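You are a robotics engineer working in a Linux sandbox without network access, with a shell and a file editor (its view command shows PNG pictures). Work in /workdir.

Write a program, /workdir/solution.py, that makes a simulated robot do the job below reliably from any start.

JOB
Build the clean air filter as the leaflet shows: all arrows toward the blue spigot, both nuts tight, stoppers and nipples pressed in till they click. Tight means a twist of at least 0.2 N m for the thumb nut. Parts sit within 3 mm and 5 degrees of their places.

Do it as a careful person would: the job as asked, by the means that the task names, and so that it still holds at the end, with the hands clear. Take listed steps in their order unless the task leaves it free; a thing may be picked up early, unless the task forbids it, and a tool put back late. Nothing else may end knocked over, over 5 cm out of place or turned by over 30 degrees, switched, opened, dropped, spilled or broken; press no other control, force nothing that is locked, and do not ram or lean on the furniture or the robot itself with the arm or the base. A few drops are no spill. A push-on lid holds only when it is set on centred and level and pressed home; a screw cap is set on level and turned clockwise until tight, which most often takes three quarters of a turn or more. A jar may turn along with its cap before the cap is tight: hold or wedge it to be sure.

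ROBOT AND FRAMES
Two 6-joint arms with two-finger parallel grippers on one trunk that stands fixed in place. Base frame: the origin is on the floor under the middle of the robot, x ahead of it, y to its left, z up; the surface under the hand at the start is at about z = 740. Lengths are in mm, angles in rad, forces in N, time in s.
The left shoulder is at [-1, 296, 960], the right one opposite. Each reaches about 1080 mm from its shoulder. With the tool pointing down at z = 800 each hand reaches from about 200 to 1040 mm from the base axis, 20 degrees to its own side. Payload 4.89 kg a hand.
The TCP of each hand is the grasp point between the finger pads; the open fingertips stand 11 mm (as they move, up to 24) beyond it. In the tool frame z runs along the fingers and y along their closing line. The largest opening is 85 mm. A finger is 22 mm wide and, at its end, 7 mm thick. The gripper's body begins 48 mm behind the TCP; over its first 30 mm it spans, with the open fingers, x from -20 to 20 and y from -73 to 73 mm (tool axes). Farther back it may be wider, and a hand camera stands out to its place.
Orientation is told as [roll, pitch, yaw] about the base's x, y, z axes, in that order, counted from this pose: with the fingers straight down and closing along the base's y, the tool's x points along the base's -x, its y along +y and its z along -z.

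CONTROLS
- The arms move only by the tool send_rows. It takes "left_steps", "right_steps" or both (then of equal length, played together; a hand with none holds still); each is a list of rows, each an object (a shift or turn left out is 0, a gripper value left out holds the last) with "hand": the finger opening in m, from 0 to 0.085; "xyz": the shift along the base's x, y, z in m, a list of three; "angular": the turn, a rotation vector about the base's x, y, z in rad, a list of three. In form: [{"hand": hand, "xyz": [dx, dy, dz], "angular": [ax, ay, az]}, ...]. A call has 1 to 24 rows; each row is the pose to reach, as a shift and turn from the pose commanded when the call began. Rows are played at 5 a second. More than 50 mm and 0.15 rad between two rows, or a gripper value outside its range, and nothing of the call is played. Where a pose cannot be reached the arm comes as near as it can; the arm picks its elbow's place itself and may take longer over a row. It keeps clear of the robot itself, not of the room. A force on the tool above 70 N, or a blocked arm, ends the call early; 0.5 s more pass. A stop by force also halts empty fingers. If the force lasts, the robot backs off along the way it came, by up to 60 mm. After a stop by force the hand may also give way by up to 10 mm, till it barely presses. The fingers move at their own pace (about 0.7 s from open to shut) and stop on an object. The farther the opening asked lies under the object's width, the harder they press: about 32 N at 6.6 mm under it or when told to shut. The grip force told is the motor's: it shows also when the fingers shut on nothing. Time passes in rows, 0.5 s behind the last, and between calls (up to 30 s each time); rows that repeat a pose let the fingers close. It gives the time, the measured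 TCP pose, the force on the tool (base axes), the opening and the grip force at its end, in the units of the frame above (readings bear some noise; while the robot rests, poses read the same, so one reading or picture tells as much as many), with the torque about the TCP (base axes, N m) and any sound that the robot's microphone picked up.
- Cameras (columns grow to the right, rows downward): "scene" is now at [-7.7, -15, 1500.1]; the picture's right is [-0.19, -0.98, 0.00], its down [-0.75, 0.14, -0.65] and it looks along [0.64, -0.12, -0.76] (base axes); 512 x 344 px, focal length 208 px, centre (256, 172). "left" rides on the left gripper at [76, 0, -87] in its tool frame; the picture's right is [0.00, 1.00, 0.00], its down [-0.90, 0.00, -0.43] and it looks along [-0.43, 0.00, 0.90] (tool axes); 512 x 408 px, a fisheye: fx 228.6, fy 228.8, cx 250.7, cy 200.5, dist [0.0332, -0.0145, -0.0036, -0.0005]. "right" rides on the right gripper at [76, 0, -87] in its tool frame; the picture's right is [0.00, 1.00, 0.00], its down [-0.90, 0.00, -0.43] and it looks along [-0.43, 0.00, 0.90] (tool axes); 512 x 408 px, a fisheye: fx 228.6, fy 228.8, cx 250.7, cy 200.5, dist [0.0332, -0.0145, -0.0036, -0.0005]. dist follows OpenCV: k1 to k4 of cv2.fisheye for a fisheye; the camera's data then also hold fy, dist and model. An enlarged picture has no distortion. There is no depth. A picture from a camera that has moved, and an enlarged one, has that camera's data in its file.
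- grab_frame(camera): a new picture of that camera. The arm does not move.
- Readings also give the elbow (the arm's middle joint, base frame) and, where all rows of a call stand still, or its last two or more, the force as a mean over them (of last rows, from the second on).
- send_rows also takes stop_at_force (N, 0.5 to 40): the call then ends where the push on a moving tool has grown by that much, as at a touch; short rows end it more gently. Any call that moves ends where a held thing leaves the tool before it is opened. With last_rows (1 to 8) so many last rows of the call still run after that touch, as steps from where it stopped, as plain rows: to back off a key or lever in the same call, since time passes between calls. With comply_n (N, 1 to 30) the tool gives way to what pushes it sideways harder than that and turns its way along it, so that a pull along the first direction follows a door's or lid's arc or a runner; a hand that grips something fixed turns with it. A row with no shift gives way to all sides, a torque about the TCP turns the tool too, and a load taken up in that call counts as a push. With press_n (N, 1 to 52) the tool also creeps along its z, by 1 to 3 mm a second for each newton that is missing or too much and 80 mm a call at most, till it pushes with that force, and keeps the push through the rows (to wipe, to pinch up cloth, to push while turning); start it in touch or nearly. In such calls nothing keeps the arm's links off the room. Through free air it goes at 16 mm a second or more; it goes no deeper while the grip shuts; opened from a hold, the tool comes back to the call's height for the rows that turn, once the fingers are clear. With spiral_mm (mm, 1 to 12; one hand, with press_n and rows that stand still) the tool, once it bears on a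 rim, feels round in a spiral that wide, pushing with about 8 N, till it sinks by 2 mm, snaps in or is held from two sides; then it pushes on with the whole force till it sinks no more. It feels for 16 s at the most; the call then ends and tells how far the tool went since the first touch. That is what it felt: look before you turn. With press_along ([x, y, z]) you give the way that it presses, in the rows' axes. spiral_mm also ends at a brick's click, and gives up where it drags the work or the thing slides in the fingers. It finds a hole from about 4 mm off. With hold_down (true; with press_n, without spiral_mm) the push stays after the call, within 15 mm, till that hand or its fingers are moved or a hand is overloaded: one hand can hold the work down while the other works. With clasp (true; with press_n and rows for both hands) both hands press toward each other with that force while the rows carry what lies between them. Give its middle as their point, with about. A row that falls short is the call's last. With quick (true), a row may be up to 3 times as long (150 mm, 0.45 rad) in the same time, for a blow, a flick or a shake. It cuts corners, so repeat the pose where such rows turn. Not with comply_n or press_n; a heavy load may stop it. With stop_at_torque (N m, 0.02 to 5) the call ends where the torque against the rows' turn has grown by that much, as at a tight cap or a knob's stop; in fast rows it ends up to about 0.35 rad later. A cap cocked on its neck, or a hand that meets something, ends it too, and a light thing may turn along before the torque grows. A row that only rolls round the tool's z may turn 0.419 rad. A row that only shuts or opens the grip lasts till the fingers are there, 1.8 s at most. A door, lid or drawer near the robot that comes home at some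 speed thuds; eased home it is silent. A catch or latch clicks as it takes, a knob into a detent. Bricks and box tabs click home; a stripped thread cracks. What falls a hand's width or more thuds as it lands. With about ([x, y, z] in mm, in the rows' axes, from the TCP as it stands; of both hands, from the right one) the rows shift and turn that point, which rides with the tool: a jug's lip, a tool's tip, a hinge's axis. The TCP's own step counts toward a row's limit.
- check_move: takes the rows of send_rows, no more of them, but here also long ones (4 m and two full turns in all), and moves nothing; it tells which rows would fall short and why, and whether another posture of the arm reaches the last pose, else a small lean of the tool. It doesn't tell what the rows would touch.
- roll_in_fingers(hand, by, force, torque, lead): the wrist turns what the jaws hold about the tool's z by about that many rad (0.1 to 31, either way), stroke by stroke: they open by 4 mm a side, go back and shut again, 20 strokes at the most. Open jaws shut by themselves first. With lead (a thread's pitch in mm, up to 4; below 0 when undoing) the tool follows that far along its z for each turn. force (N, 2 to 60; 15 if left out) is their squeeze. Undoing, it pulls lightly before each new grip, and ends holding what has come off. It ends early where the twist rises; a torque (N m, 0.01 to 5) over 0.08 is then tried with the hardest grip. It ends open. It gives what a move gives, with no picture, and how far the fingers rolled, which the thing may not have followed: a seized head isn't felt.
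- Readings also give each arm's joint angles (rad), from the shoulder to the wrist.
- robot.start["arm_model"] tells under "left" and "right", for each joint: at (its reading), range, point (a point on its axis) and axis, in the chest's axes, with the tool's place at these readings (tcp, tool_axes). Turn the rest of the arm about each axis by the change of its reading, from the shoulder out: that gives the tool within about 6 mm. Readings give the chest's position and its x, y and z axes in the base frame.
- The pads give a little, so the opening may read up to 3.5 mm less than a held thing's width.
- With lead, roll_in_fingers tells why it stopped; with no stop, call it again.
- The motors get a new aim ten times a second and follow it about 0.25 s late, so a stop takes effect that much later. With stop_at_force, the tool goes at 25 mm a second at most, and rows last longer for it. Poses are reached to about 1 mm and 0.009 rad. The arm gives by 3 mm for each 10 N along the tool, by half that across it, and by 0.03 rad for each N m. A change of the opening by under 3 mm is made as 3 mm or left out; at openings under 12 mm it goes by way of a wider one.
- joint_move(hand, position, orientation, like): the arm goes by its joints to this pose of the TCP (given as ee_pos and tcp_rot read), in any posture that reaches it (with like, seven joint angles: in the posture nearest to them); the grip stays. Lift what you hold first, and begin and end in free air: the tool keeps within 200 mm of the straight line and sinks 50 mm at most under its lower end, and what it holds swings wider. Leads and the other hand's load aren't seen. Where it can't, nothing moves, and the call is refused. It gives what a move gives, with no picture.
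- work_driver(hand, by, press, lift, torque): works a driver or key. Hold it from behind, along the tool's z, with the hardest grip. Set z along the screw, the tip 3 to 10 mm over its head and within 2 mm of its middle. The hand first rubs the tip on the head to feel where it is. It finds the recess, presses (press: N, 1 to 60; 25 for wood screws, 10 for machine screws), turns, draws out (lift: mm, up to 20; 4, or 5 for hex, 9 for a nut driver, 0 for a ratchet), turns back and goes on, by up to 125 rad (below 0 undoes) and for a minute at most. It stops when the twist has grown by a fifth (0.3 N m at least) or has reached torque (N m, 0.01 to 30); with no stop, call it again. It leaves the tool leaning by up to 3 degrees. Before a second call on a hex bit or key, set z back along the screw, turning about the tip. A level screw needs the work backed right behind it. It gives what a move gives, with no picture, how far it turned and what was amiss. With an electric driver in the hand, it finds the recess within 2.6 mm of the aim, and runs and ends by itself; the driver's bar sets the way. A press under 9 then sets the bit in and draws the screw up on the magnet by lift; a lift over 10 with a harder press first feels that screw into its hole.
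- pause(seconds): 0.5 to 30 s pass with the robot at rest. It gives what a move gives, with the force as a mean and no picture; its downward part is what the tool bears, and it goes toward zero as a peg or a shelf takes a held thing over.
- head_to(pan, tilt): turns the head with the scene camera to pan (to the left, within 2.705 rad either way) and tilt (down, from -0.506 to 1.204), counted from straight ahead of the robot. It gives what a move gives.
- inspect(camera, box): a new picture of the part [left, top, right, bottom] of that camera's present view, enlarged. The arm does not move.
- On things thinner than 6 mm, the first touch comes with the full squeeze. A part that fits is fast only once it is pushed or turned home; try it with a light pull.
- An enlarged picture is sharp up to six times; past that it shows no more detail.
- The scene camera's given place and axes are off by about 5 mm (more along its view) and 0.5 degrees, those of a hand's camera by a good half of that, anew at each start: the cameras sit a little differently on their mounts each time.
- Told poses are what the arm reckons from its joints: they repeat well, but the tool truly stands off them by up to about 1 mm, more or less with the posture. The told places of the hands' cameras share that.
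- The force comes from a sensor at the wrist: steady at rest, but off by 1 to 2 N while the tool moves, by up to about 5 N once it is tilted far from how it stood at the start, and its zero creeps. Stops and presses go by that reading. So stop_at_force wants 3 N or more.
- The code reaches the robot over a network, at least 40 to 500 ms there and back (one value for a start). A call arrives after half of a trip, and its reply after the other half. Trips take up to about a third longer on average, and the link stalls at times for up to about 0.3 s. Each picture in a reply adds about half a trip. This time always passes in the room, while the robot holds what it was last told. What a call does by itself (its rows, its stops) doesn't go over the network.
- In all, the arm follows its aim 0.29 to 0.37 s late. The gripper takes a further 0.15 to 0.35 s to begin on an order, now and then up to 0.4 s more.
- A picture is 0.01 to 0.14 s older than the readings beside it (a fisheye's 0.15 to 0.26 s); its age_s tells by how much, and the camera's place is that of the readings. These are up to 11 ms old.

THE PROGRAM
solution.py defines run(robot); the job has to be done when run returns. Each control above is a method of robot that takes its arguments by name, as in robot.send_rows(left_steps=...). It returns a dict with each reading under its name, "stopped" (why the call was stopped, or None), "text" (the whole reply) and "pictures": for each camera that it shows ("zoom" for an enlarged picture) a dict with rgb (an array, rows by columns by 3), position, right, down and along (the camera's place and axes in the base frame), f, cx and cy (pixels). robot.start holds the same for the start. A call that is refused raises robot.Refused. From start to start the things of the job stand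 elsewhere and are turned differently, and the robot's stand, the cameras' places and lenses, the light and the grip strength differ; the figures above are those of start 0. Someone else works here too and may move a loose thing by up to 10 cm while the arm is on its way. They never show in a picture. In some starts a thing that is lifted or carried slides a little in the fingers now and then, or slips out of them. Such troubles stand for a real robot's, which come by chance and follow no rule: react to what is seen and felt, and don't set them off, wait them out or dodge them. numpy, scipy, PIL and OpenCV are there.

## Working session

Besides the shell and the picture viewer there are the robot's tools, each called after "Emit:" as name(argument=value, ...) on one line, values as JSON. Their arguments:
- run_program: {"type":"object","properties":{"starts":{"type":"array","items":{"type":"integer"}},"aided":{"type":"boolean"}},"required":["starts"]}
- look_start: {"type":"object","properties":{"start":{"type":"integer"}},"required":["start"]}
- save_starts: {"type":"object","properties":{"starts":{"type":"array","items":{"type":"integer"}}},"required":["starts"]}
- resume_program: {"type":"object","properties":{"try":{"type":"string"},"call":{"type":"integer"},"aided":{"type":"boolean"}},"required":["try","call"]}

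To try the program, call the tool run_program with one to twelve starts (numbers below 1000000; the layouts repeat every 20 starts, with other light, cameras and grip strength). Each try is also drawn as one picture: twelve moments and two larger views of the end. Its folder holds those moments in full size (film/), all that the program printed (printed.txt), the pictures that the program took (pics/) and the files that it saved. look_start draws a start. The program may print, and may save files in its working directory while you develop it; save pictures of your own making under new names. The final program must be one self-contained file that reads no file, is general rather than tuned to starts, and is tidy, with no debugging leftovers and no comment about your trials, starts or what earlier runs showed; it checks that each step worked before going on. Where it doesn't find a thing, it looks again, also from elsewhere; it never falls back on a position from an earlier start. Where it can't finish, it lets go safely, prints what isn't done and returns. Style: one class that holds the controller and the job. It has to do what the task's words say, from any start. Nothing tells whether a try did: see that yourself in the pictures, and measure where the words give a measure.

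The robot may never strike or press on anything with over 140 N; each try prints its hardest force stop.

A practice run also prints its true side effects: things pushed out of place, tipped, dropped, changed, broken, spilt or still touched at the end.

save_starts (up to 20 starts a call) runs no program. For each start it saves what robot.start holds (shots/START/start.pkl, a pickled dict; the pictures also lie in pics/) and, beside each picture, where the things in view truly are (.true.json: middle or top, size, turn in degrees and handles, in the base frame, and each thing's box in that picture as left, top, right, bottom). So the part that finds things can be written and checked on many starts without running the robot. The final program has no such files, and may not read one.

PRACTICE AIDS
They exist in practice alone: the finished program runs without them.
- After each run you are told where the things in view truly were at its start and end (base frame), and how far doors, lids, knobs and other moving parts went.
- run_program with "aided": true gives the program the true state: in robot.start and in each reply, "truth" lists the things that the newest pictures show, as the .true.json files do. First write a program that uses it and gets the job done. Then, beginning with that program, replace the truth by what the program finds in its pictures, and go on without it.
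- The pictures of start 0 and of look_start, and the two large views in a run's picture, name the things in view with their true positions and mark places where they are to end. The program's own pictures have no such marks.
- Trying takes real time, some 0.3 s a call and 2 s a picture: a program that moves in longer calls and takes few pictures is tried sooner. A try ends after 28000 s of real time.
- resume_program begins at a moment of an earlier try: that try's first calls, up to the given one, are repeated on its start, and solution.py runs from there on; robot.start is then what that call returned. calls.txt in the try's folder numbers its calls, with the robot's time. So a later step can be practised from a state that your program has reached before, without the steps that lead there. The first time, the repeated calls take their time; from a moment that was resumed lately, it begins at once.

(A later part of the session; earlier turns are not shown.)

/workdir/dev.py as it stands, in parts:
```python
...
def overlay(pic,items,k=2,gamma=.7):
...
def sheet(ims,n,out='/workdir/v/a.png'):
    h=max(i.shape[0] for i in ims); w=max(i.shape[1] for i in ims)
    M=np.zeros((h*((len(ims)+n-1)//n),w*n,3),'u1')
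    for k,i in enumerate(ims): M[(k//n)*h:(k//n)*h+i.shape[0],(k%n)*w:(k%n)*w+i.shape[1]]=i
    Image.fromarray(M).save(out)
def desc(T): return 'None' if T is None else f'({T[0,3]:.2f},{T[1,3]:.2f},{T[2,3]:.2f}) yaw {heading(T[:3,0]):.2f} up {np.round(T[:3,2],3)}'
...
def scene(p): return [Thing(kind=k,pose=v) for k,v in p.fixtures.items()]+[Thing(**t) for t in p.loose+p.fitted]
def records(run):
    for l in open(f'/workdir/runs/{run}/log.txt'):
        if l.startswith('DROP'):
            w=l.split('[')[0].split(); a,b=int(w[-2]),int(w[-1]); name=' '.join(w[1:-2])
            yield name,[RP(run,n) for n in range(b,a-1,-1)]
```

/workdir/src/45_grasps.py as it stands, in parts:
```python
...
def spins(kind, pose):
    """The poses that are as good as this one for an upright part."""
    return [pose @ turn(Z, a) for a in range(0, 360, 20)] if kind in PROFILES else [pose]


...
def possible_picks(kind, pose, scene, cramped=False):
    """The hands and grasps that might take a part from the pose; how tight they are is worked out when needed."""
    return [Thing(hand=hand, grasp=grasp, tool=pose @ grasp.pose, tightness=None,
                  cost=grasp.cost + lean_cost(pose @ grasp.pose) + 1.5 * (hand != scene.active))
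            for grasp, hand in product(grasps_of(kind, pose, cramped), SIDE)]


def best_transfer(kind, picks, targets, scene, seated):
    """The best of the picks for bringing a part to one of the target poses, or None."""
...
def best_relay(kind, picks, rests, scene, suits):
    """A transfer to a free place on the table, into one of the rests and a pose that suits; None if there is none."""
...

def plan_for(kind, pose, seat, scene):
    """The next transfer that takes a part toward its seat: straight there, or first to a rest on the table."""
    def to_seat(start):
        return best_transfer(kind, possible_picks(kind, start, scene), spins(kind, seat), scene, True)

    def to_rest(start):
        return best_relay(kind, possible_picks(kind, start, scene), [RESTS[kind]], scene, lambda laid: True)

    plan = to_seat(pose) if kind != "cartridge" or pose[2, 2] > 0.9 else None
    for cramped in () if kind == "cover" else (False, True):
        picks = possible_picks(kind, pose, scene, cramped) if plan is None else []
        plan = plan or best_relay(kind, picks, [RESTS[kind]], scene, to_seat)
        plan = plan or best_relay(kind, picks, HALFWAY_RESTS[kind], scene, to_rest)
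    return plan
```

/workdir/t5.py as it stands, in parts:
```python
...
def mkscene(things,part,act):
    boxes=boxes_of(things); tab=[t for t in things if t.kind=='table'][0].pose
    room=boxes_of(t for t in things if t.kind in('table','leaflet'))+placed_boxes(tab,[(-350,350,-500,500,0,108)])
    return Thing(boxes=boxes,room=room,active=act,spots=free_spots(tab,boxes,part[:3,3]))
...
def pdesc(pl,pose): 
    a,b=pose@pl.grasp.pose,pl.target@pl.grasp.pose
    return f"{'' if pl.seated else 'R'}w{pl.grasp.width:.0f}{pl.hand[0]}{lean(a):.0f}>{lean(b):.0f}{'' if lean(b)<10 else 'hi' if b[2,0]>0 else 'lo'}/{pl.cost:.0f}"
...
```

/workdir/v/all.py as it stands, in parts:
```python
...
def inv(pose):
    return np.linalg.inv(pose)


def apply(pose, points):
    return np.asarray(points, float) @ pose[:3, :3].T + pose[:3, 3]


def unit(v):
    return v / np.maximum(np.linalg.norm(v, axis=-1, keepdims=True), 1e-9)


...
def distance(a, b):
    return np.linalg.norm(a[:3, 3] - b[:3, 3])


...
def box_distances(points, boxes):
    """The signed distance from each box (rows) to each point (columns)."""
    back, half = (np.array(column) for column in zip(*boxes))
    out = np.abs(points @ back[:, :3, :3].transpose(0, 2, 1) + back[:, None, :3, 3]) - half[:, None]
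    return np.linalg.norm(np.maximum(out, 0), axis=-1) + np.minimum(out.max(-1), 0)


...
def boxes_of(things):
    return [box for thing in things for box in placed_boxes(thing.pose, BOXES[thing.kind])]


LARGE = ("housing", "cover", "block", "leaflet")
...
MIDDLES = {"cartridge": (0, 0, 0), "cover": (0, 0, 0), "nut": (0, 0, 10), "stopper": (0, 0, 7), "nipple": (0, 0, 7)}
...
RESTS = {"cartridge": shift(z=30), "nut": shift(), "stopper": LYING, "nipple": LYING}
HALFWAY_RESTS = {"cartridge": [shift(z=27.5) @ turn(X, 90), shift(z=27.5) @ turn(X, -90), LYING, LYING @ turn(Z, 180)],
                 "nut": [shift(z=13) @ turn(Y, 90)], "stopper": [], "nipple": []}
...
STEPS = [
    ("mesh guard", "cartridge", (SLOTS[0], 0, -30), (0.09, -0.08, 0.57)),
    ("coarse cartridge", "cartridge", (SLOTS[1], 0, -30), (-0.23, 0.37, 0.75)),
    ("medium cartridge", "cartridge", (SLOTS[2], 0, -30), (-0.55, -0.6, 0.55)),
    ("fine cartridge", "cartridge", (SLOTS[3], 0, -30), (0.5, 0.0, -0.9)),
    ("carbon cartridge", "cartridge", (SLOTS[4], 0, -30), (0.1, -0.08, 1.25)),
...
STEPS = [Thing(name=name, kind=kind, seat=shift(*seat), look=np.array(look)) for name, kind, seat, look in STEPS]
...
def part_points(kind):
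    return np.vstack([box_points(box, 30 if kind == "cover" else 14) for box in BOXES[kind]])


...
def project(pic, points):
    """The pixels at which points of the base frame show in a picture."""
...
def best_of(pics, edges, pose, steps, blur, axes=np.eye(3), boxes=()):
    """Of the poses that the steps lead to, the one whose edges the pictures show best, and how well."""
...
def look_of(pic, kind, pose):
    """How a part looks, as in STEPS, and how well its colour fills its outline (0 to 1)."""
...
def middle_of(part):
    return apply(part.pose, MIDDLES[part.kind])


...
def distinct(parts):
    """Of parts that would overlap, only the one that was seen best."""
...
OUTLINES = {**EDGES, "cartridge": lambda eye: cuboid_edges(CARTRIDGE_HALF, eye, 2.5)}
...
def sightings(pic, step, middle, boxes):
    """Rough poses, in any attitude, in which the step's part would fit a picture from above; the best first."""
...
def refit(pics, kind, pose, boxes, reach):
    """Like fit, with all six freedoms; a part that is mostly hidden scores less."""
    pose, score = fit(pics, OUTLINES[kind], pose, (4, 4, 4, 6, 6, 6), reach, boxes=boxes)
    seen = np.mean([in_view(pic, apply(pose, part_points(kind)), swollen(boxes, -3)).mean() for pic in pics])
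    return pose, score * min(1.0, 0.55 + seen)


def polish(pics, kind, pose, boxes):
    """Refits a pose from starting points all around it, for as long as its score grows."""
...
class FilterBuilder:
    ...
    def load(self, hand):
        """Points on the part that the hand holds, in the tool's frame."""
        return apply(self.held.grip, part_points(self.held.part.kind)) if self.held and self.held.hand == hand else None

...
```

```bash
cd /workdir && python - <<'EOF'
import re
s=open('src/45_grasps.py').read()
a=s.index('def plan_for')
s=s[:a]+'''def plan_for(kind, pose, seat, scene):
    """The next transfer that takes a part toward its seat: straight there, or first to a rest on the table."""
    def to_seat(start):
        return best_transfer(kind, possible_picks(kind, start, scene), spins(kind, seat), scene, True)

    def easy_to_seat(start):
        onward = to_seat(start)
        return onward and onward.cost < 12

    def to_rest(start):
        return best_relay(kind, possible_picks(kind, start, scene), [RESTS[kind]], scene, lambda laid: True)

    direct = to_seat(pose) if kind != "cartridge" or pose[2, 2] > 0.9 else None
    if kind == "cover" or (direct and direct.cost < 14):
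        return direct
    for cramped in (False, True):
        picks = possible_picks(kind, pose, scene, cramped)
        plan = (best_relay(kind, picks, [RESTS[kind]], scene, easy_to_seat) or direct
                or best_relay(kind, picks, [RESTS[kind]], scene, to_seat)
                or best_relay(kind, picks, HALFWAY_RESTS[kind], scene, to_rest))
        if plan:
            return plan
    return None
'''
open('src/45_grasps.py','w').write(s)
EOF
ls v/*.pkl; cat > t9.py <<'EOF'
from t5 import *
for f in sys.argv[1:]:
  for run,name,good,things,F in pickle.load(open(f,'rb')):
    if not good: continue
    p=good[0]; st=[s for s in STEPS if s.name==name][0]; H=[t for t in things if t.kind=='housing'][0].pose
    pose=p.pose; d=[]; act='right'; t0=time.time()
    things=[t for t in things if t.kind in LARGE+('table',) or distance(t.pose,pose)>20]
    for _ in range(4):
        pl=plan_for(p.kind,pose,H@st.seat,mkscene(things,pose,act))
        if not pl: d.append(f'NONE'); break
        d.append(pdesc(pl,pose)); act=pl.hand; pose=pl.target
        if pl.seated: break
    print(run[9:],name[:6],'inH',(inv(H)@p.pose)[:3,3].round(),'zs',p.pose[2,:3],' + '.join(d),f'{time.time()-t0:.0f}s',flush=True)
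EOF
export OMP_NUM_THREADS=1 OPENBLAS_NUM_THREADS=1; (timeout 550 python t5.py 0 2 8 9 10 11 12 13 14 15 16 17 18 19 > v/o1.txt 2>&1 & timeout 550 python t9.py v/fallen_c_*.pkl > v/o2.txt 2>&1; wait); cat v/o1.txt v/o2.txt
```

```text
v/fallen_c_2_5_4_19.pkl
v/fallen_c_7_16_9_11.pkl
0 med:Rw55r15>15hi/7+w16r0>0/2 sto:w16r40>50hi/10 sto:w16r40>50lo/12 sto:w16r40>50hi/10 red:Rw16r0>0/0+w16r40>50hi/11 blu:w16r40>50hi/10 8s
2 med:w16r30>30lo/8 saf:w16r40>40lo/9 sto:w16r40>50lo/12 sto:w16r40>50hi/10 sto:Rw16r0>0/0+w16r40>50hi/11 red:Rw16r0>0/1+w16r40>50hi/11 blu:w16r40>50hi/10 9s
8 med:Rw16r30>30lo/6+w16r0>0/2 saf:Rw55r30>30lo/8+w16r0>0/2 sto:Rw16r0>0/2+w16r40>50lo/12 sto:Rw16r0>0/1+w16r40>50lo/12 sto:w16r40>50hi/10 red:Rw37r0>0/5+w16r40>50lo/12 blu:w16r40>50hi/10 13s
9 med:w16r40>40hi/9 sto:w16r40>50hi/11 sto:w16r40>50hi/10 sto:Rw16r0>0/1+w16r40>50hi/11 red:w16r40>50hi/10 blu:Rw16r0>0/0+w16r40>50hi/11 9s
10 sto:w16r30>60hi/11 sto:w16r40>50hi/10 sto:Rw16r25>25lo/5+w16r40>50hi/10 red:Rw16r0>0/1+w16r40>50hi/10 blu:w16r40>50hi/11 9s
11 car:w16r30>30lo/8 sto:w16r30>60hi/12 sto:w16r40>50hi/10 sto:w16r40>50hi/11 red:w16r40>50hi/10 blu:Rw16r20>20hi/3+w16r40>50hi/11 8s
12 mes:w16r15>15lo/9 sto:w16r40>50lo/12 sto:Rw16r20>20lo/6+w16r40>50hi/10 sto:w16r40>50hi/10 red:Rw21r15>15lo/8+w16r40>50lo/12 blu:w16r30>60hi/11 14s
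13 mes:Rw55r15>15lo/7+w16r0>0/3 sto:w16r40>50hi/11 sto:w16r40>50hi/10 sto:w16r30>60hi/11 red:Rw16r0>0/0+w16r40>50hi/11 blu:w16r40>50hi/10 7s
14 car:Rw16r40>40lo/8+w16r0>0/2 sto:w16r40>50hi/10 sto:w16l30>60hi/13 sto:Rw16r0>0/2+w16r40>50hi/11 red:w16r40>50lo/12 blu:w16r40>50hi/10 5s
15 coa:Rw55l30>30lo/9+w16r15>15hi/5 sto:w16r30>60hi/12 sto:Rw16r25>25lo/5+w16r40>50hi/11 sto:Rw16l0>0/2+w16l40>50hi/11 red:w16l30>60hi/11 blu:Rw16l25>25hi/5+w16l40>50hi/11 6s
16 mes:w16r15>15hi/7 thu:Rw26l15>15lo/4+w26l0>0/1 sto:w16l40>50hi/10 sto:Rw16l20>20lo/3+w16l40>50hi/10 sto:w16l40>50hi/10 red:Rw19l25>25lo/10+w16r40>50hi/12 blu:Rw37r15>15hi/10+w16r40>50hi/11 75s
17 sto:w16r40>50hi/10 sto:w16r40>50hi/10 sto:w16r40>50hi/11 red:w16r40>50hi/11 blu:Rw16r0>0/0+w16r40>50hi/11 4s
18 saf:Rw55r30>30lo/10+w16r0>0/2 flo:Rw16l0>0/2+w16r0>0/4 sto:Rw16r15>15lo/4+w16r40>50hi/10 sto:w16r40>50hi/10 sto:w16r40>50hi/10 red:w16l30>60hi/13 blu:w16l50>40hi/11 5s
19 med:w16r15>15lo/6 car:w16r30>30lo/8 sto:Rw16r0>0/0+w16r40>50hi/10 sto:Rw16r0>0/0+w16r40>50hi/11 sto:Rw16r20>20lo/3+w16r40>50hi/11 red:Rw37r0>0/5+w16r40>50hi/11 blu:w16r30>60hi/12 8s
2 fine c inH [-181.  -72.  -38.] zs [-0.  0.  1.] w16r0>0/0 0s
2 absolu inH [-26. -95. -23.] zs [-0. -0.  1.] w16r0>0/0 0s
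5 coarse inH [  13. -159.  -47.] zs [0.99 0.03 0.12] Rw55r40>43lo/11 + w16r0>0/1 0s
5 fine c inH [-252.   38.  -38.] zs [0. 0. 1.] w16r0>0/0 0s
5 mesh g inH [118. -71. -41.] zs [-0.  1.  0.] Rw60r0>0/3 + Rw16l40>50lo/10 + w16l0>0/3 1s
/workdir/v/all.py:961: RuntimeWarning: invalid value encountered in arccos
  lean = np.degrees(np.arccos(min(1.0, -tool[2, 2])))
4 carbon inH [-257. -163.  -42.] zs [-0. -1.  0.] Rw60l0>0/5 + Rw16l40>50lo/10 + w16l0>0/1 0s
4 safety inH [188. -93. -39.] zs [-0. -0.  1.] w16r0>0/0 0s
4 absolu inH [ 132. -156.  -56.] zs [ 0.99  0.07 -0.08] Rw55r40>55lo/16 + w16r15>15lo/3 1s
19 carbon inH [-137.  113.  -60.] zs [1. 0. 0.] Rw55r0>0/4 + Rw55r40>50hi/12 + w16r0>0/1 0s
19 flow s inH [  46. -104.  -44.] zs [ 1.  0. -0.] Rw55r30>60lo/13 + w16r0>0/3 0s
7 medium inH [-138. -108.  -61.] zs [-1. -0.  0.] Rw55l15>15hi/12 + Rw55l30>60lo/13 + w16l0>0/1 1s
7 carbon inH [-115.  -76.  -46.] zs [-0.98  0.2  -0.03] Rw60r30>48hi/11 + Rw16r50>40hi/10 + w16r0>0/1 0s
7 flow s inH [ 45. -61. -43.] zs [ 0.73 -0.01  0.68] Rw55r0>47lo/6 + w16r0>0/3 0s
7 safety inH [ -4. -74. -27.] zs [-0.05  0.49  0.87] Rw16r3>29lo/2 + w16r0>0/1 0s
16 medium inH [-184.  -77.  -56.] zs [ 0.99 -0.13 -0.04] Rw60r2>7/4 + Rw55r40>50lo/12 + w16r0>0/1 1s
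16 absolu inH [-72. 102. -38.] zs [-0. -0.  1.] w16r0>0/1 0s
16 flow s inH [ -22. -150.  -51.] zs [ 0.96 -0.02  0.29] Rw55r30>43lo/15 + w16r0>0/3 0s
9 carbon inH [ -84. -129.  -46.] zs [0.98 0.01 0.18] Rw55r30>50lo/10 + w16r0>0/1 0s
9 safety inH [-119. -232.  -52.] zs [-0.99  0.1  -0.1 ] Rw55r50>46hi/19 + w16l30>30hi/7 1s
9 flow s inH [-41.  -3.   9.] zs [ 1.  0. -0.] Rw55r40>50lo/12 + w16r0>0/3 0s
11 mesh g inH [-88. -62. -46.] zs [0.84 0.54 0.  ] Rw60r0>57hi/10 + Rw16r40>50lo/9 + w16r0>0/3 1s
```

```bash
cd /workdir && sed -i 's/lean = np.degrees(np.arccos(min(1.0, -tool\[2, 2\])))/lean = np.degrees(np.arccos(np.clip(-tool[2, 2], -1, 1)))/' src/45_grasps.py && export OMP_NUM_THREADS=1 OPENBLAS_NUM_THREADS=1; (timeout 570 python t8.py s 2 5 4 19 > v/o1.txt 2>&1 & sleep 2; timeout 570 python t8.py s 7 16 9 11 > v/o2.txt 2>&1; wait); cat v/o1.txt v/o2.txt
```

```text
5  [185] red ni [ 689. -234.  756.] 90 GOOD ['0.43 tilt 90 unl 0.12'] BAD [] 13s
5  [223] thumb  [ 515. -172.  758.] 39 GOOD ['0.67 tilt 41 unl 0.11'] BAD ['0.54 42'] 13s
4  [172] stoppe [ 692. -345.  748.] 90 GOOD [] BAD [] 10s
4  [209] blue n [754. -90. 756.] 90 GOOD ['0.42 tilt 90 unl 0.04'] BAD [] 13s
4  [230] stoppe [ 898. -102.  748.] 90 GOOD [] BAD [] 10s
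19 [176] red ni [546.  49. 748.] 90 GOOD ['0.56 tilt 90 unl 0.10'] BAD [] 11s
19 [195] stoppe [604. -80. 764.] 90 GOOD [] BAD [] 9s
7  [179] stoppe [778. 135. 751.] 180 GOOD ['0.82 tilt 180 unl 0.11'] BAD [] 11s
7  [196] stoppe [ 588. -205.  748.] 90 GOOD ['0.65 tilt 90 unl 0.14'] BAD [] 12s
7  [215] thumb  [827.  63. 753.] 90 GOOD ['0.46 tilt 90 unl 0.18'] BAD [] 9s
16 [197] stoppe [552. -21. 748.] 90 GOOD [] BAD [] 9s
16 [216] thumb  [ 580. -194.  754.] 90 GOOD [] BAD [] 11s
16 [237] thumb  [ 580. -194.  754.] 90 GOOD ['0.45 tilt 90 unl 0.32'] BAD ['0.59 58'] 11s
9  [171] blue n [ 511. -205.  756.] 90 GOOD ['0.38 tilt 90 unl 0.00'] BAD [] 10s
9  [191] stoppe [ 710. -297.  756.] 90 GOOD [] BAD [] 10s
9  [209] stoppe [667. -72. 756.] 90 GOOD [] BAD [] 10s
```

```bash
cd /workdir && cat > t10.py <<'EOF'
from dev import *
ims=[]
for run,call,c in (('4',172,(692,-345,748)),('4',230,(898,-102,748)),('19',195,(604,-80,764)),('16',197,(552,-21,748)),('9',191,(710,-297,756)),('9',209,(667,-72,756)),('16',216,(580,-194,754))):
    for name,pics in records('012_start'+run):
        if pics[0].call!=call: continue
        row=[]
        for p in pics[:4]:
            u,v=project(p,np.array(c,float)).round().astype(int); im=np.pad(overlay(p,[],1),((60,60),(60,60),(0,0)))
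            u=np.clip(u,0,p.rgb.shape[1]); v=np.clip(v,0,p.rgb.shape[0])
            row.append(cv2.resize(im[v:v+120,u:u+120],None,fx=1.5,fy=1.5))
        row+= [0*row[0]]*(4-len(row)); ims+=row; print(run,call,name,pics[0].point,pics[0].rgb.shape)
sheet(ims,8)
EOF
python t10.py
```

```text
4 172 stopper [ 540.22 -231.38  770.  ] (512, 512, 3)
4 230 stopper [ 824.23 -141.56  770.  ] (512, 512, 3)
19 195 stopper [559.97  -9.15 770.  ] (512, 512, 3)
16 197 stopper [569.93 -31.66 770.  ] (512, 512, 3)
9 191 stopper [ 739.85 -230.27  770.  ] (512, 512, 3)
9 209 stopper [ 714.82 -112.59  770.  ] (512, 512, 3)
16 216 thumb nut [ 586.29 -186.5   770.  ] (512, 512, 3)
```

View /workdir/v/a.png

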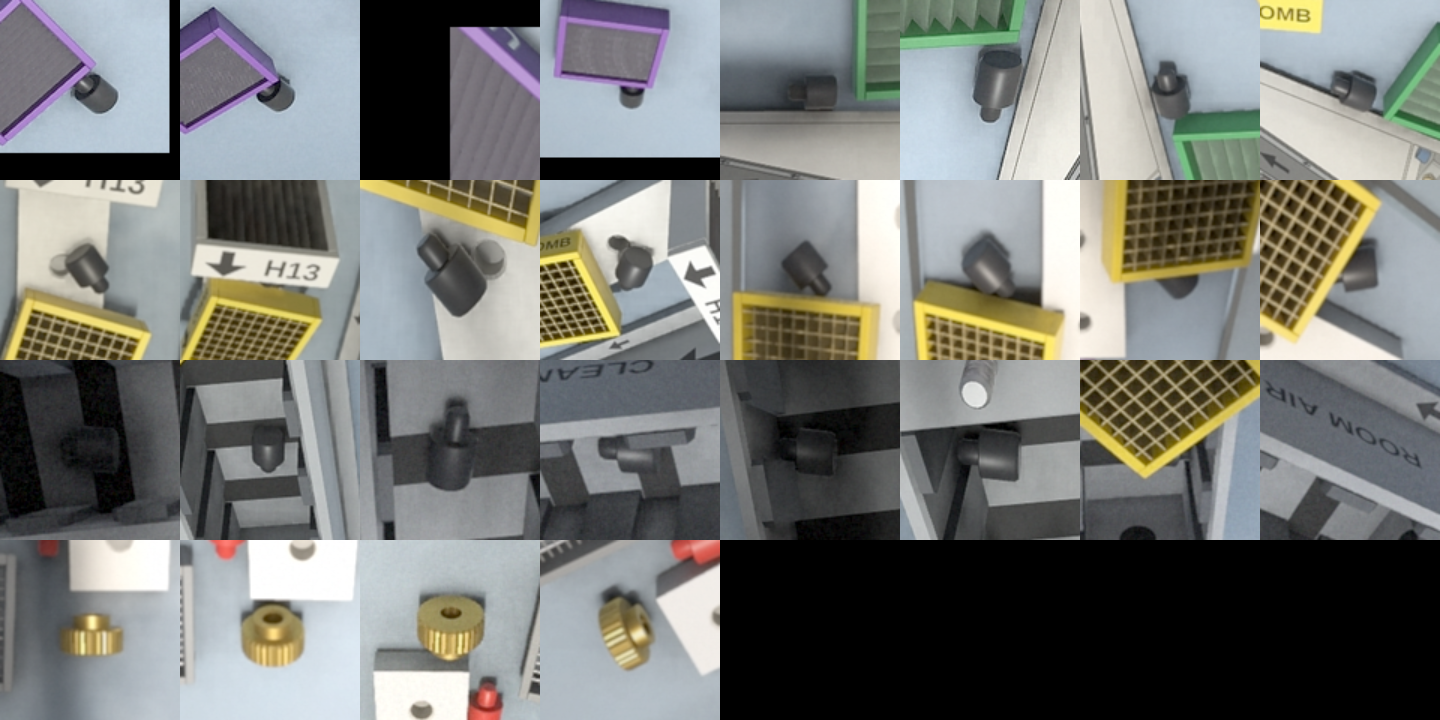

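```bash
cd /workdir && cat > t11.py <<'EOF'
from dev import *
for run,call,c in (('4',230,(898,-102,748)),('19',195,(604,-80,764)),('16',197,(552,-21,748)),('16',216,(580,-194,754)),('4',172,(692,-345,748))):
    for name,pics in records('012_start'+run):
        if pics[0].call!=call: continue
        step=[s for s in STEPS if s.name==name][0]; kind=step.kind; things=scene(pics[0]); c=np.array(c,float)
        boxes=boxes_of(things); opaque=boxes_of(t for t in things if t.kind!='cover')
        S=sightings(pics[0],step,pics[0].point,boxes); eye=pics[0].pose[:3,3]
        off=[np.linalg.norm(np.cross(apply(p,MIDDLES[kind])-c,unit(c-eye))) for p in S]
        idx=[i for i,o in enumerate(off) if o<6]; print(run,call,name,'sightings',idx[:10],len(idx))
        rough=[]
        for pose in S:
            ray=unit(eye-pose[:3,3]); pose,sup=best_of(pics,OUTLINES[kind],pose,[(*ray*d,0,0,0) for d in range(-40,41,3)],3.0,boxes=opaque)
            if -12<box_distances(apply(pose,part_points(kind)),boxes).min()<15: rough.append((pose,sup))
        rough.sort(key=lambda r:-r[1]); print(' rough',[(i,round(s,2)) for i,(p,s) in enumerate(rough) if np.linalg.norm(apply(p,MIDDLES[kind])-c)<8][:6],'top',round(rough[0][1],2))
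        fits=[refit(pics,kind,p,opaque,4.0) for p,_ in rough[:50]]
        parts=distinct(Thing(kind=kind,pose=p,score=s) for p,s in fits if s>0.35)
        print(' parts',[(round(p.score,2),round(np.linalg.norm(middle_of(p)-c))) for p in parts])
        for p in parts[:4]:
            if np.linalg.norm(middle_of(p)-c)<10:
                pose,sc=polish(pics,kind,p.pose,opaque); print(' polish',round(sc,2),desc(pose),'rest',box_distances(apply(pose,part_points(kind)),boxes).min(),[look_of(q,kind,pose) for q in pics])
EOF
export OMP_NUM_THREADS=1 OPENBLAS_NUM_THREADS=1; python t11.py
```

```text
4 230 stopper sightings [47, 48, 52, 53, 57, 60, 62, 66, 68, 73] 13
 rough [(1, np.float64(0.16)), (3, np.float64(0.15)), (34, np.float64(0.08))] top 0.19
 parts [(0.54, 5), (0.53, 70), (0.53, 56), (0.48, 80), (0.48, 37), (0.44, 57), (0.41, 89)]
 polish 0.49 (896.08,-98.14,750.71) yaw 86.01 up [ 0.61  0.1  -0.78] rest -4.468160524466839 [(array([ 0.11, -0.08, -0.58], dtype=float32), np.float64(0.6766201133641092)), (array([ 0.05, -0.06, -0.87], dtype=float32), np.float64(0.5624476940251476)), (array([ 0.09, -0.06, -0.71], dtype=float32), np.float64(0.5481521628671115)), (array([ 0.1 , -0.04, -0.79], dtype=float32), np.float64(0.5417059586255673))]
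19 195 stopper sightings [] 0
 rough [] top 0.28
 parts [(0.68, 112), (0.67, 138), (0.64, 140), (0.63, 211), (0.49, 38)]
16 197 stopper sightings [0, 1, 2, 3, 4, 5, 6, 7, 9, 10] 24
 rough [(8, np.float64(0.2)), (15, np.float64(0.17)), (18, np.float64(0.17)), (19, np.float64(0.17)), (20, np.float64(0.15)), (21, np.float64(0.15))] top 0.24
 parts [(0.67, 129), (0.63, 115), (0.62, 137), (0.62, 88), (0.53, 3), (0.4, 149), (0.39, 130), (0.38, 119), (0.35, 103)]
16 216 thumb nut sightings [16, 29, 51, 65, 68, 94, 98] 7
 rough [(5, np.float64(0.18)), (6, np.float64(0.15)), (8, np.float64(0.14)), (9, np.float64(0.14)), (12, np.float64(0.13))] top 0.32
 parts [(0.68, 116), (0.6, 106), (0.58, 126), (0.54, 137), (0.52, 43), (0.48, 51), (0.46, 5), (0.41, 122)]
4 172 stopper sightings [22, 23, 31, 35, 40, 42, 45, 55, 70, 71] 16
 rough [(1, np.float64(0.33)), (3, np.float64(0.31)), (11, np.float64(0.28)), (12, np.float64(0.27)), (14, np.float64(0.26)), (17, np.float64(0.25))] top 0.34
 parts [(0.84, 9), (0.67, 111), (0.53, 269), (0.52, 149), (0.52, 185), (0.47, 148), (0.4, 183)]
 polish 0.92 (695.42,-346.51,750.82) yaw 6.27 up [ 0.45 -0.28 -0.85] rest -6.857808933966567 [(array([ 0.09, -0.04, -1.06], dtype=float32), np.float64(0.7499639873235379)), (array([ 0.1 , -0.04, -1.07], dtype=float32), np.float64(0.6825654504225933)), (array([0., 0., 0.]), 0.0), (array([ 0.11, -0.03, -1.02], dtype=float32), np.float64(0.5491450634307777))]
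```

```bash
cd /workdir && grep -h -E "confirm|seated" runs/011_*/log.txt | awk '{print $4,$5,$6}' | sort -k1,2 -k3n | awk '{k=$1" "$2; a[k]=a[k]" "$3} END{for(k in a) print k":"a[k]}' | sort | cut -c1-600; grep -h -E "grip" runs/011_*/log.txt | awk '{print $4,$5,$6}' | sort -k1,2 -k3n | awk '{k=$1" "$2; a[k]=a[k]" "$3} END{for(k in a) print k":"a[k]}' | cut -c1-400;  grep -h -E " seat " runs/011_*/log.txt | awk '{print $4,$5,$6}' | sort -k1,2 -k3n | awk '{k=$1" "$2; a[k]=a[k]" "$3} END{for(k in a) print k":"a[k]}' | cut -c1-400; grep -h -E "stopper" runs/011_*/log.txt | grep -E "grip|insert|PLAN|press " | cut -c1-170 | head -60
```

```text
confirm cartridge: 0.59 0.59 0.64 0.68 0.73 0.73 0.74 0.74 0.74 0.75 0.75 0.76 0.76 0.77 0.77 0.78 0.78 0.79 0.79 0.79 0.80 0.80 0.81 0.81 0.81 0.81 0.82 0.82 0.82 0.82 0.82 0.82 0.82 0.82 0.83 0.83 0.83 0.83 0.83 0.83 0.84 0.84 0.84 0.84 0.84 0.84 0.85 0.85 0.85 0.86 0.86 0.86 0.86 0.86 0.86 0.86 0.86 0.86 0.86 0.87 0.87 0.87 0.87 0.87 0.87 0.87 0.87 0.87 0.87 0.87 0.87 0.87 0.87 0.87 0.87 0.88 0.88 0.88 0.88 0.89 0.89 0.89 0.90 0.90 0.90 0.90
confirm cover: 0.86 0.88 0.89 0.89 0.90 0.91
confirm nut: 0.72 0.72 0.73 0.73 0.73 0.73 0.74 0.74 0.74 0.74 0.75 0.76 0.77 0.78
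confirm stopper: 0.34 0.40 0.40 0.40 0.52 0.52 0.52 0.54 0.55 0.56 0.56 0.56 0.57 0.57 0.59 0.59 0.59 0.61 0.63 0.63 0.63 0.64 0.64 0.64 0.66 0.66 0.66 0.72
seated cartridge: 0.22 0.23 0.23 0.23 0.24 0.25 0.25 0.25 0.25 0.25 0.25 0.26 0.26 0.26 0.27 0.27 0.27 0.29 0.30 0.33 0.33 0.33 0.34 0.34 0.35 0.35 0.37 0.37 0.38 0.82 0.82 0.82 0.82 0.84 0.85 0.85 0.85 0.85 0.85 0.85 0.86 0.86 0.86 0.86 0.87 0.88 0.88 0.88 0.88 0.89 0.89 0.89 0.89 0.89 0.90 0.90 0.90 0.90 0.90 0.90 0.90 0.90 0.91 0.91 0.92 0.92 0.92 0.92 0.92 0.92 0.92 0.92 0.93 0.93 0.93 0.94 0.94 0.94 0.94 0.94 0.94 0.95 0.95
seated cover: 0.77 0.81 0.81 0.82 0.83 0.84
seated nut: 0.69 0.69 0.70 0.70 0.70 0.71 0.71 0.71 0.72 0.73 0.73 0.74
seated stopper: 0.18 0.20 0.20 0.20 0.21 0.21 0.21 0.22 0.22 0.22 0.22 0.23 0.23 0.23 0.24 0.24 0.24 0.24 0.25 0.25 0.25 0.25 0.26 0.26 0.27 0.27 0.27 0.27 0.27 0.27 0.27 0.28 0.28 0.28 0.28 0.28 0.29 0.29 0.30 0.30 0.30 0.30 0.32 0.32 0.32 0.33 0.33 0.33 0.33 0.33 0.33 0.34 0.34 0.34 0.35 0.35 0.35 0.35 0.35 0.35 0.35 0.35 0.35 0.35 0.36 0.36 0.36 0.36 0.37 0.37 0.37 0.37 0.37 0.39 0.40 0.42 0.43 0.43 0.44 0.44 0.44 0.44 0.44 0.44 0.44 0.45 0.45 0.45 0.46 0.46 0.47 0.47 0.47 0.47 0.47 0.48 0.48 0.49 0.49 0.49 0.49 0.49 0.49 0.49 0.50 0.51 0.75 0.76 0.77 0.77 0.77 0.78 0.78
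grip cover: 0.78 0.79 0.79 0.79 0.79 0.79 0.80
grip cartridge: 0.37 0.38 0.39 0.40 0.40 0.44 0.75 0.77 0.80 0.81 0.81 0.81 0.82 0.82 0.83 0.84 0.84 0.85 0.85 0.85 0.85 0.85 0.86 0.86 0.86 0.86 0.86 0.86 0.86 0.86 0.86 0.86 0.86 0.86 0.86 0.86 0.86 0.86 0.86 0.86 0.86 0.86 0.86 0.87 0.87 0.87 0.87 0.87 0.87 0.87 0.87 0.87 0.87 0.87 0.87 0.87 0.87 0.87 0.87 0.87 0.87 0.87 0.88 0.88 0.88 0.88 0.88 0.88 0.88 0.88 0.88 0.88 0.88 0.88 0.88 0.88 0.88
grip stopper: 0.58 0.60 0.63 0.68 0.69 0.70 0.70 0.71 0.72 0.72 0.72 0.72 0.73 0.73 0.73 0.73 0.73 0.73 0.73 0.74 0.74 0.75 0.75 0.75 0.75 0.76 0.76 0.76 0.76 0.77 0.77 0.78 0.78 0.78 0.81 0.82 0.82 0.82
grip nut: 0.60 0.61 0.64 0.64 0.64 0.65 0.66 0.67 0.67 0.67 0.68 0.68 0.70
seat cover: 0.64 0.66 0.70 0.71 0.72 0.73 0.74 0.75 0.75 0.75 0.75 0.75 0.75 0.75 0.76 0.76 0.76 0.76 0.76 0.76 0.77 0.77 0.77 0.79 0.80 0.80 0.81 0.82 0.83 0.83 0.83 0.83 0.83 0.84 0.84 0.84 0.84 0.84 0.84 0.85 0.85 0.85 0.85 0.86 0.86 0.86 0.87 0.87 0.87 0.88 0.88 0.88 0.88 0.88 0.88 0.88 0.88 0.88 0.88 0.88 0.89 0.89 0.89 0.89 0.90 0.90 0.90 0.90 0.91 0.91 0.91 0.91 0.91 0.91 0.91 0.91 0.91 0.9
seat housing: 0.59 0.59 0.63 0.64 0.66 0.67 0.68 0.74 0.75 0.75 0.75 0.76 0.76 0.76 0.76 0.77 0.77 0.79 0.80 0.82 0.82 0.82 0.82 0.82 0.82 0.83 0.83 0.83 0.83 0.83 0.83 0.83 0.83 0.83 0.84 0.84 0.84 0.84 0.84 0.84 0.84 0.84 0.84 0.84 0.84 0.84 0.84 0.84 0.85 0.85 0.85 0.85 0.85 0.85 0.85 0.85 0.85 0.85 0.85 0.85 0.85 0.85 0.85 0.85 0.85 0.86 0.86 0.86 0.86 0.86 0.86 0.86 0.86 0.86 0.86 0.86 0.86 0
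PLAN stopper at [ 488.24 -371.78] right w16 o30 tilt 40 cam low cost 0.5 direct 0.6s #263
PLAN stopper at [ 875.44 -411.84] right w16 o30 tilt 40 cam high cost 1.1 direct 0.3s #300
  [93] #311 t964 grip stopper 0.73 d [-1.21 -0.41 -0.14] r [ 0.05  1.05 -0.07] 
  [93] #316 t972 insert stopper -0.15 d [-0.34 -0.01 -0.15] r [ 0.02 -0.21 -0.12] F [0.6, 1.7, 4.2] z 840.5
  [94] #322 t984 press stopper 1.00 d [ 0.08 -0.58 -0.28] r [ 0.    0.   -0.24] F [-2.2, 0.3, 4.9] z 854.8
PLAN stopper at [ 434.4  -365.06] left w16 o30 tilt 40 cam high cost 2.2 direct 0.3s #323
  [97] #334 t1014 grip stopper 0.82 d [-1.57 -0.68  1.07] r [ 0.05  3.19 -0.06] 
  [97] #337 t1020 insert stopper 3.64 d [ 0.29 -0.8   3.64] r [ 0.11 -0.06 -0.23] F [1.8, -1.7, 1.8] z 843.5
  [99] #340 t1022 grip stopper 0.60 d [0.84 0.27 1.82] r [-0.09 -2.48  0.11] 
  [99] #343 t1027 insert stopper 4.24 d [-0.78 -0.05  4.24] r [-0.15 -0.05 -0.1 ] F [1.6, -1.5, 2.7] z 846.8
  [101] #346 t1029 grip stopper 0.74 d [-0.11 -0.03  0.81] r [-0.05  3.05  0.07] 
  [101] #349 t1034 insert stopper 4.22 d [0.02 0.01 4.22] r [-0.32  0.27 -0.07] F [1.2, -2.0, 3.2] z 846.0
  [103] #352 t1036 grip stopper 0.70 d [-0.01 -0.13  0.3 ] r [-0.04 -2.19  0.05] 
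  [103] #355 t1041 insert stopper 3.78 d [0.3  0.13 3.78] r [-0.15 -0.06 -0.06] F [1.5, -1.3, 2.9] z 846.6
  [105] #358 t1043 grip stopper 0.75 d [-0.09 -0.05  0.32] r [-0.15  1.76  0.19] 
  [105] #361 t1048 insert stopper 3.87 d [-0.13 -0.07  3.87] r [-0.3  -0.2  -0.11] F [1.5, -1.1, 2.2] z 846.1
  [107] #364 t1050 grip stopper 0.78 d [-0.13  0.24 -0.04] r [-0.07 -0.64  0.09] 
  [107] #368 t1057 insert stopper 3.63 d [0.57 0.63 3.63] r [-0.63 -0.5  -0.42] F [1.3, -2.1, 2.1] z 846.0
  [109] #371 t1059 grip stopper 0.75 d [ 0.15 -0.01 -0.03] r [-0.03  0.72  0.04] 
  [109] #374 t1064 insert stopper 3.73 d [-0.22 -0.69  3.73] r [-0.24 -0.28  0.02] F [1.4, -1.0, 2.2] z 845.9
  [111] #377 t1066 grip stopper 0.76 d [ 0.08 -0.   -0.07] r [-0.02 -0.82  0.03] 
  [111] #381 t1073 insert stopper 3.68 d [-0.12  0.16  3.68] r [-0.17 -0.03  0.1 ] F [1.0, -1.5, 2.8] z 846.2
  [113] #384 t1075 grip stopper 0.76 d [-0.11 -0.12 -0.09] r [-0.04  0.84  0.05] 
  [113] #389 t1082 insert stopper 3.96 d [-0.42  0.61  3.96] r [-0.42  0.23 -0.02] F [0.7, -1.3, 2.3] z 846.0
  [115] #392 t1084 grip stopper 0.76 d [-0.15 -0.19  0.21] r [-0.02 -0.85  0.03] 
  [115] #395 t1090 insert stopper 3.81 d [0.29 0.24 3.81] r [ 0.05  0.13 -0.05] F [1.6, -1.2, 2.7] z 846.2
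  [117] #398 t1092 grip stopper 0.78 d [ 0.37  0.31 -0.03] r [-0.02  0.89  0.03] 
  [117] #401 t1097 insert stopper 3.70 d [-0.39 -0.56  3.7 ] r [-0.04  0.16  0.42] F [1.6, -1.2, 2.4] z 846.0
  [119] #406 t1106 grip stopper 0.58 d [ 0.95  1.25 -1.31] r [-0.05  3.78  0.07] 
PLAN stopper at [633.89  51.62] right w16 o30 tilt 40 cam low cost 0.3 direct 0.5s #254
  [72] #263 t809 grip stopper 0.82 d [-0.79 -0.43  1.78] r [-0.08  0.48 -0.09] 
  [72] #266 t813 insert stopper -2.29 d [-0.07  0.65 -2.29] r [ 0.21 -0.02 -0.1 ] F [-3.5, 1.3, 7.3] z 841.1
  [73] #272 t826 press stopper 1.00 d [-0.45  0.61 -0.53] r [ 0.28 -0.5   0.16] F [-6.7, -0.8, 26.8] z 854.5
PLAN stopper at [ 428.23 -140.33] right w16 o30 tilt 40 cam high cost 0.3 direct 0.4s #273
PLAN stopper at [ 579.93 -402.18] right w16 o30 tilt 0 cam low cost 0.3 relay [462.33 -99.43] 6.4s #291
  [83] #299 t875 grip stopper 0.69 d [-0.99  0.6   0.94] r [-0.    1.37  0.04] 
PLAN stopper at [462.33 -99.43] right w16 o30 tilt 40 cam high cost 0.1 direct 0.8s #305
  [86] #314 t903 grip stopper 0.68 d [-0.79 -0.47  0.96] r [ 0.13  4.85 -0.16] 
  [86] #318 t909 insert stopper 1.70 d [0.82 0.64 1.7 ] r [-0.07 -0.34 -0.48] F [0.9, 0.8, -0.4] z 842.0
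  [87] #324 t920 press stopper 1.00 d [ 1.12  0.64 -0.23] r [0.05 0.03 0.12] F [0.8, 0.3, 2.8] z 854.8
PLAN stopper at [ 386.41 -426.92] right w16 o30 tilt 15 cam high cost 2.7 direct 0.2s #325
PLAN stopper at [ 536.07 -262.97] right w16 o30 tilt 40 cam low cost 0.6 direct 0.7s #242
  [69] #252 t839 grip stopper 0.73 d [-0.6  -0.26  1.23] r [-0.09  0.73 -0.1 ] 
  [69] #257 t846 insert stopper -1.60 d [-0.31  0.67 -1.6 ] r [-0.    0.1   0.24] F [-0.6, 0.7, 1.6] z 841.6
  [70] #263 t859 press stopper 1.00 d [0.62 0.18 0.5 ] r [0.05 0.03 0.09] F [-0.3, 0.0, 2.7] z 855.6
PLAN stopper at [ 634.   -344.45] right w22 o36 tilt 0 cam low cost 5.8 relay [419.   -98.17] 6.9s #264
  [72] #274 t886 grip stopper 0.81 d [-1.2  -0.86  1.48] r [0.03 0.18 0.03] 
PLAN stopper at [419.   -98.17] right w16 o30 tilt 40 cam high cost 0.3 direct 0.9s #279
  [75] #289 t918 grip stopper 0.75 d [-1.31  0.08  1.7 ] r [-0.    0.67  0.  ] 
  [75] #292 t923 insert stopper 2.70 d [0.34 0.48 2.7 ] r [ 0.01 -0.02 -0.27] F [1.1, 0.4, 1.1] z 844.9
  [77] #295 t925 grip stopper 0.72 d [-0.58 -0.19  0.55] r [ 0.02 -0.64 -0.02] 
  [77] #298 t930 insert stopper -0.74 d [ 1.35  0.28 -0.74] r [ 0.13 -0.02 -0.14] F [0.9, 0.1, 1.5] z 841.6
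  [78] #304 t941 press stopper 1.00 d [0.7 0.1 0.5] r [-0.04 -0.28 -0.18] F [-0.3, 0.0, 2.6] z 855.6
PLAN stopper at [ 337.78 -321.31] right w16 o30 tilt 40 cam high cost 0.3 direct 0.2s #305
  [87] #324 t967 press stopper 0.00 d [  0.11  -0.22 -13.6 ] r [-0.23  0.01 -0.17] F [-0.5, -0.3, 2.6] z 841.5
  [87] #328 t974 press stopper 0.00 d [  0.21  -0.32 -13.7 ] r [ 0.29 -0.01 -0.23] F [-0.9, 0.0, 4.2] z 841.4
PLAN stopper at [ 337.69 -321.88] right w16 o30 tilt 40 cam high cost 0.3 direct 0.2s #372
PLAN stopper at [ 337.61 -321.51] right w16 o30 tilt 40 cam high cost 0.3 direct 0.2s #396
PLAN stopper at [ 679.84 -132.69] right w16.0 o30.0 tilt 0 cam low cost 3.7 relay [514.18  42.02] 8.7s #272
PLAN stopper at [ 806.28 -316.87] right w16 o30 tilt 0 cam low cost 0.7 relay [460.61 -81.52] 5.7s #268
```

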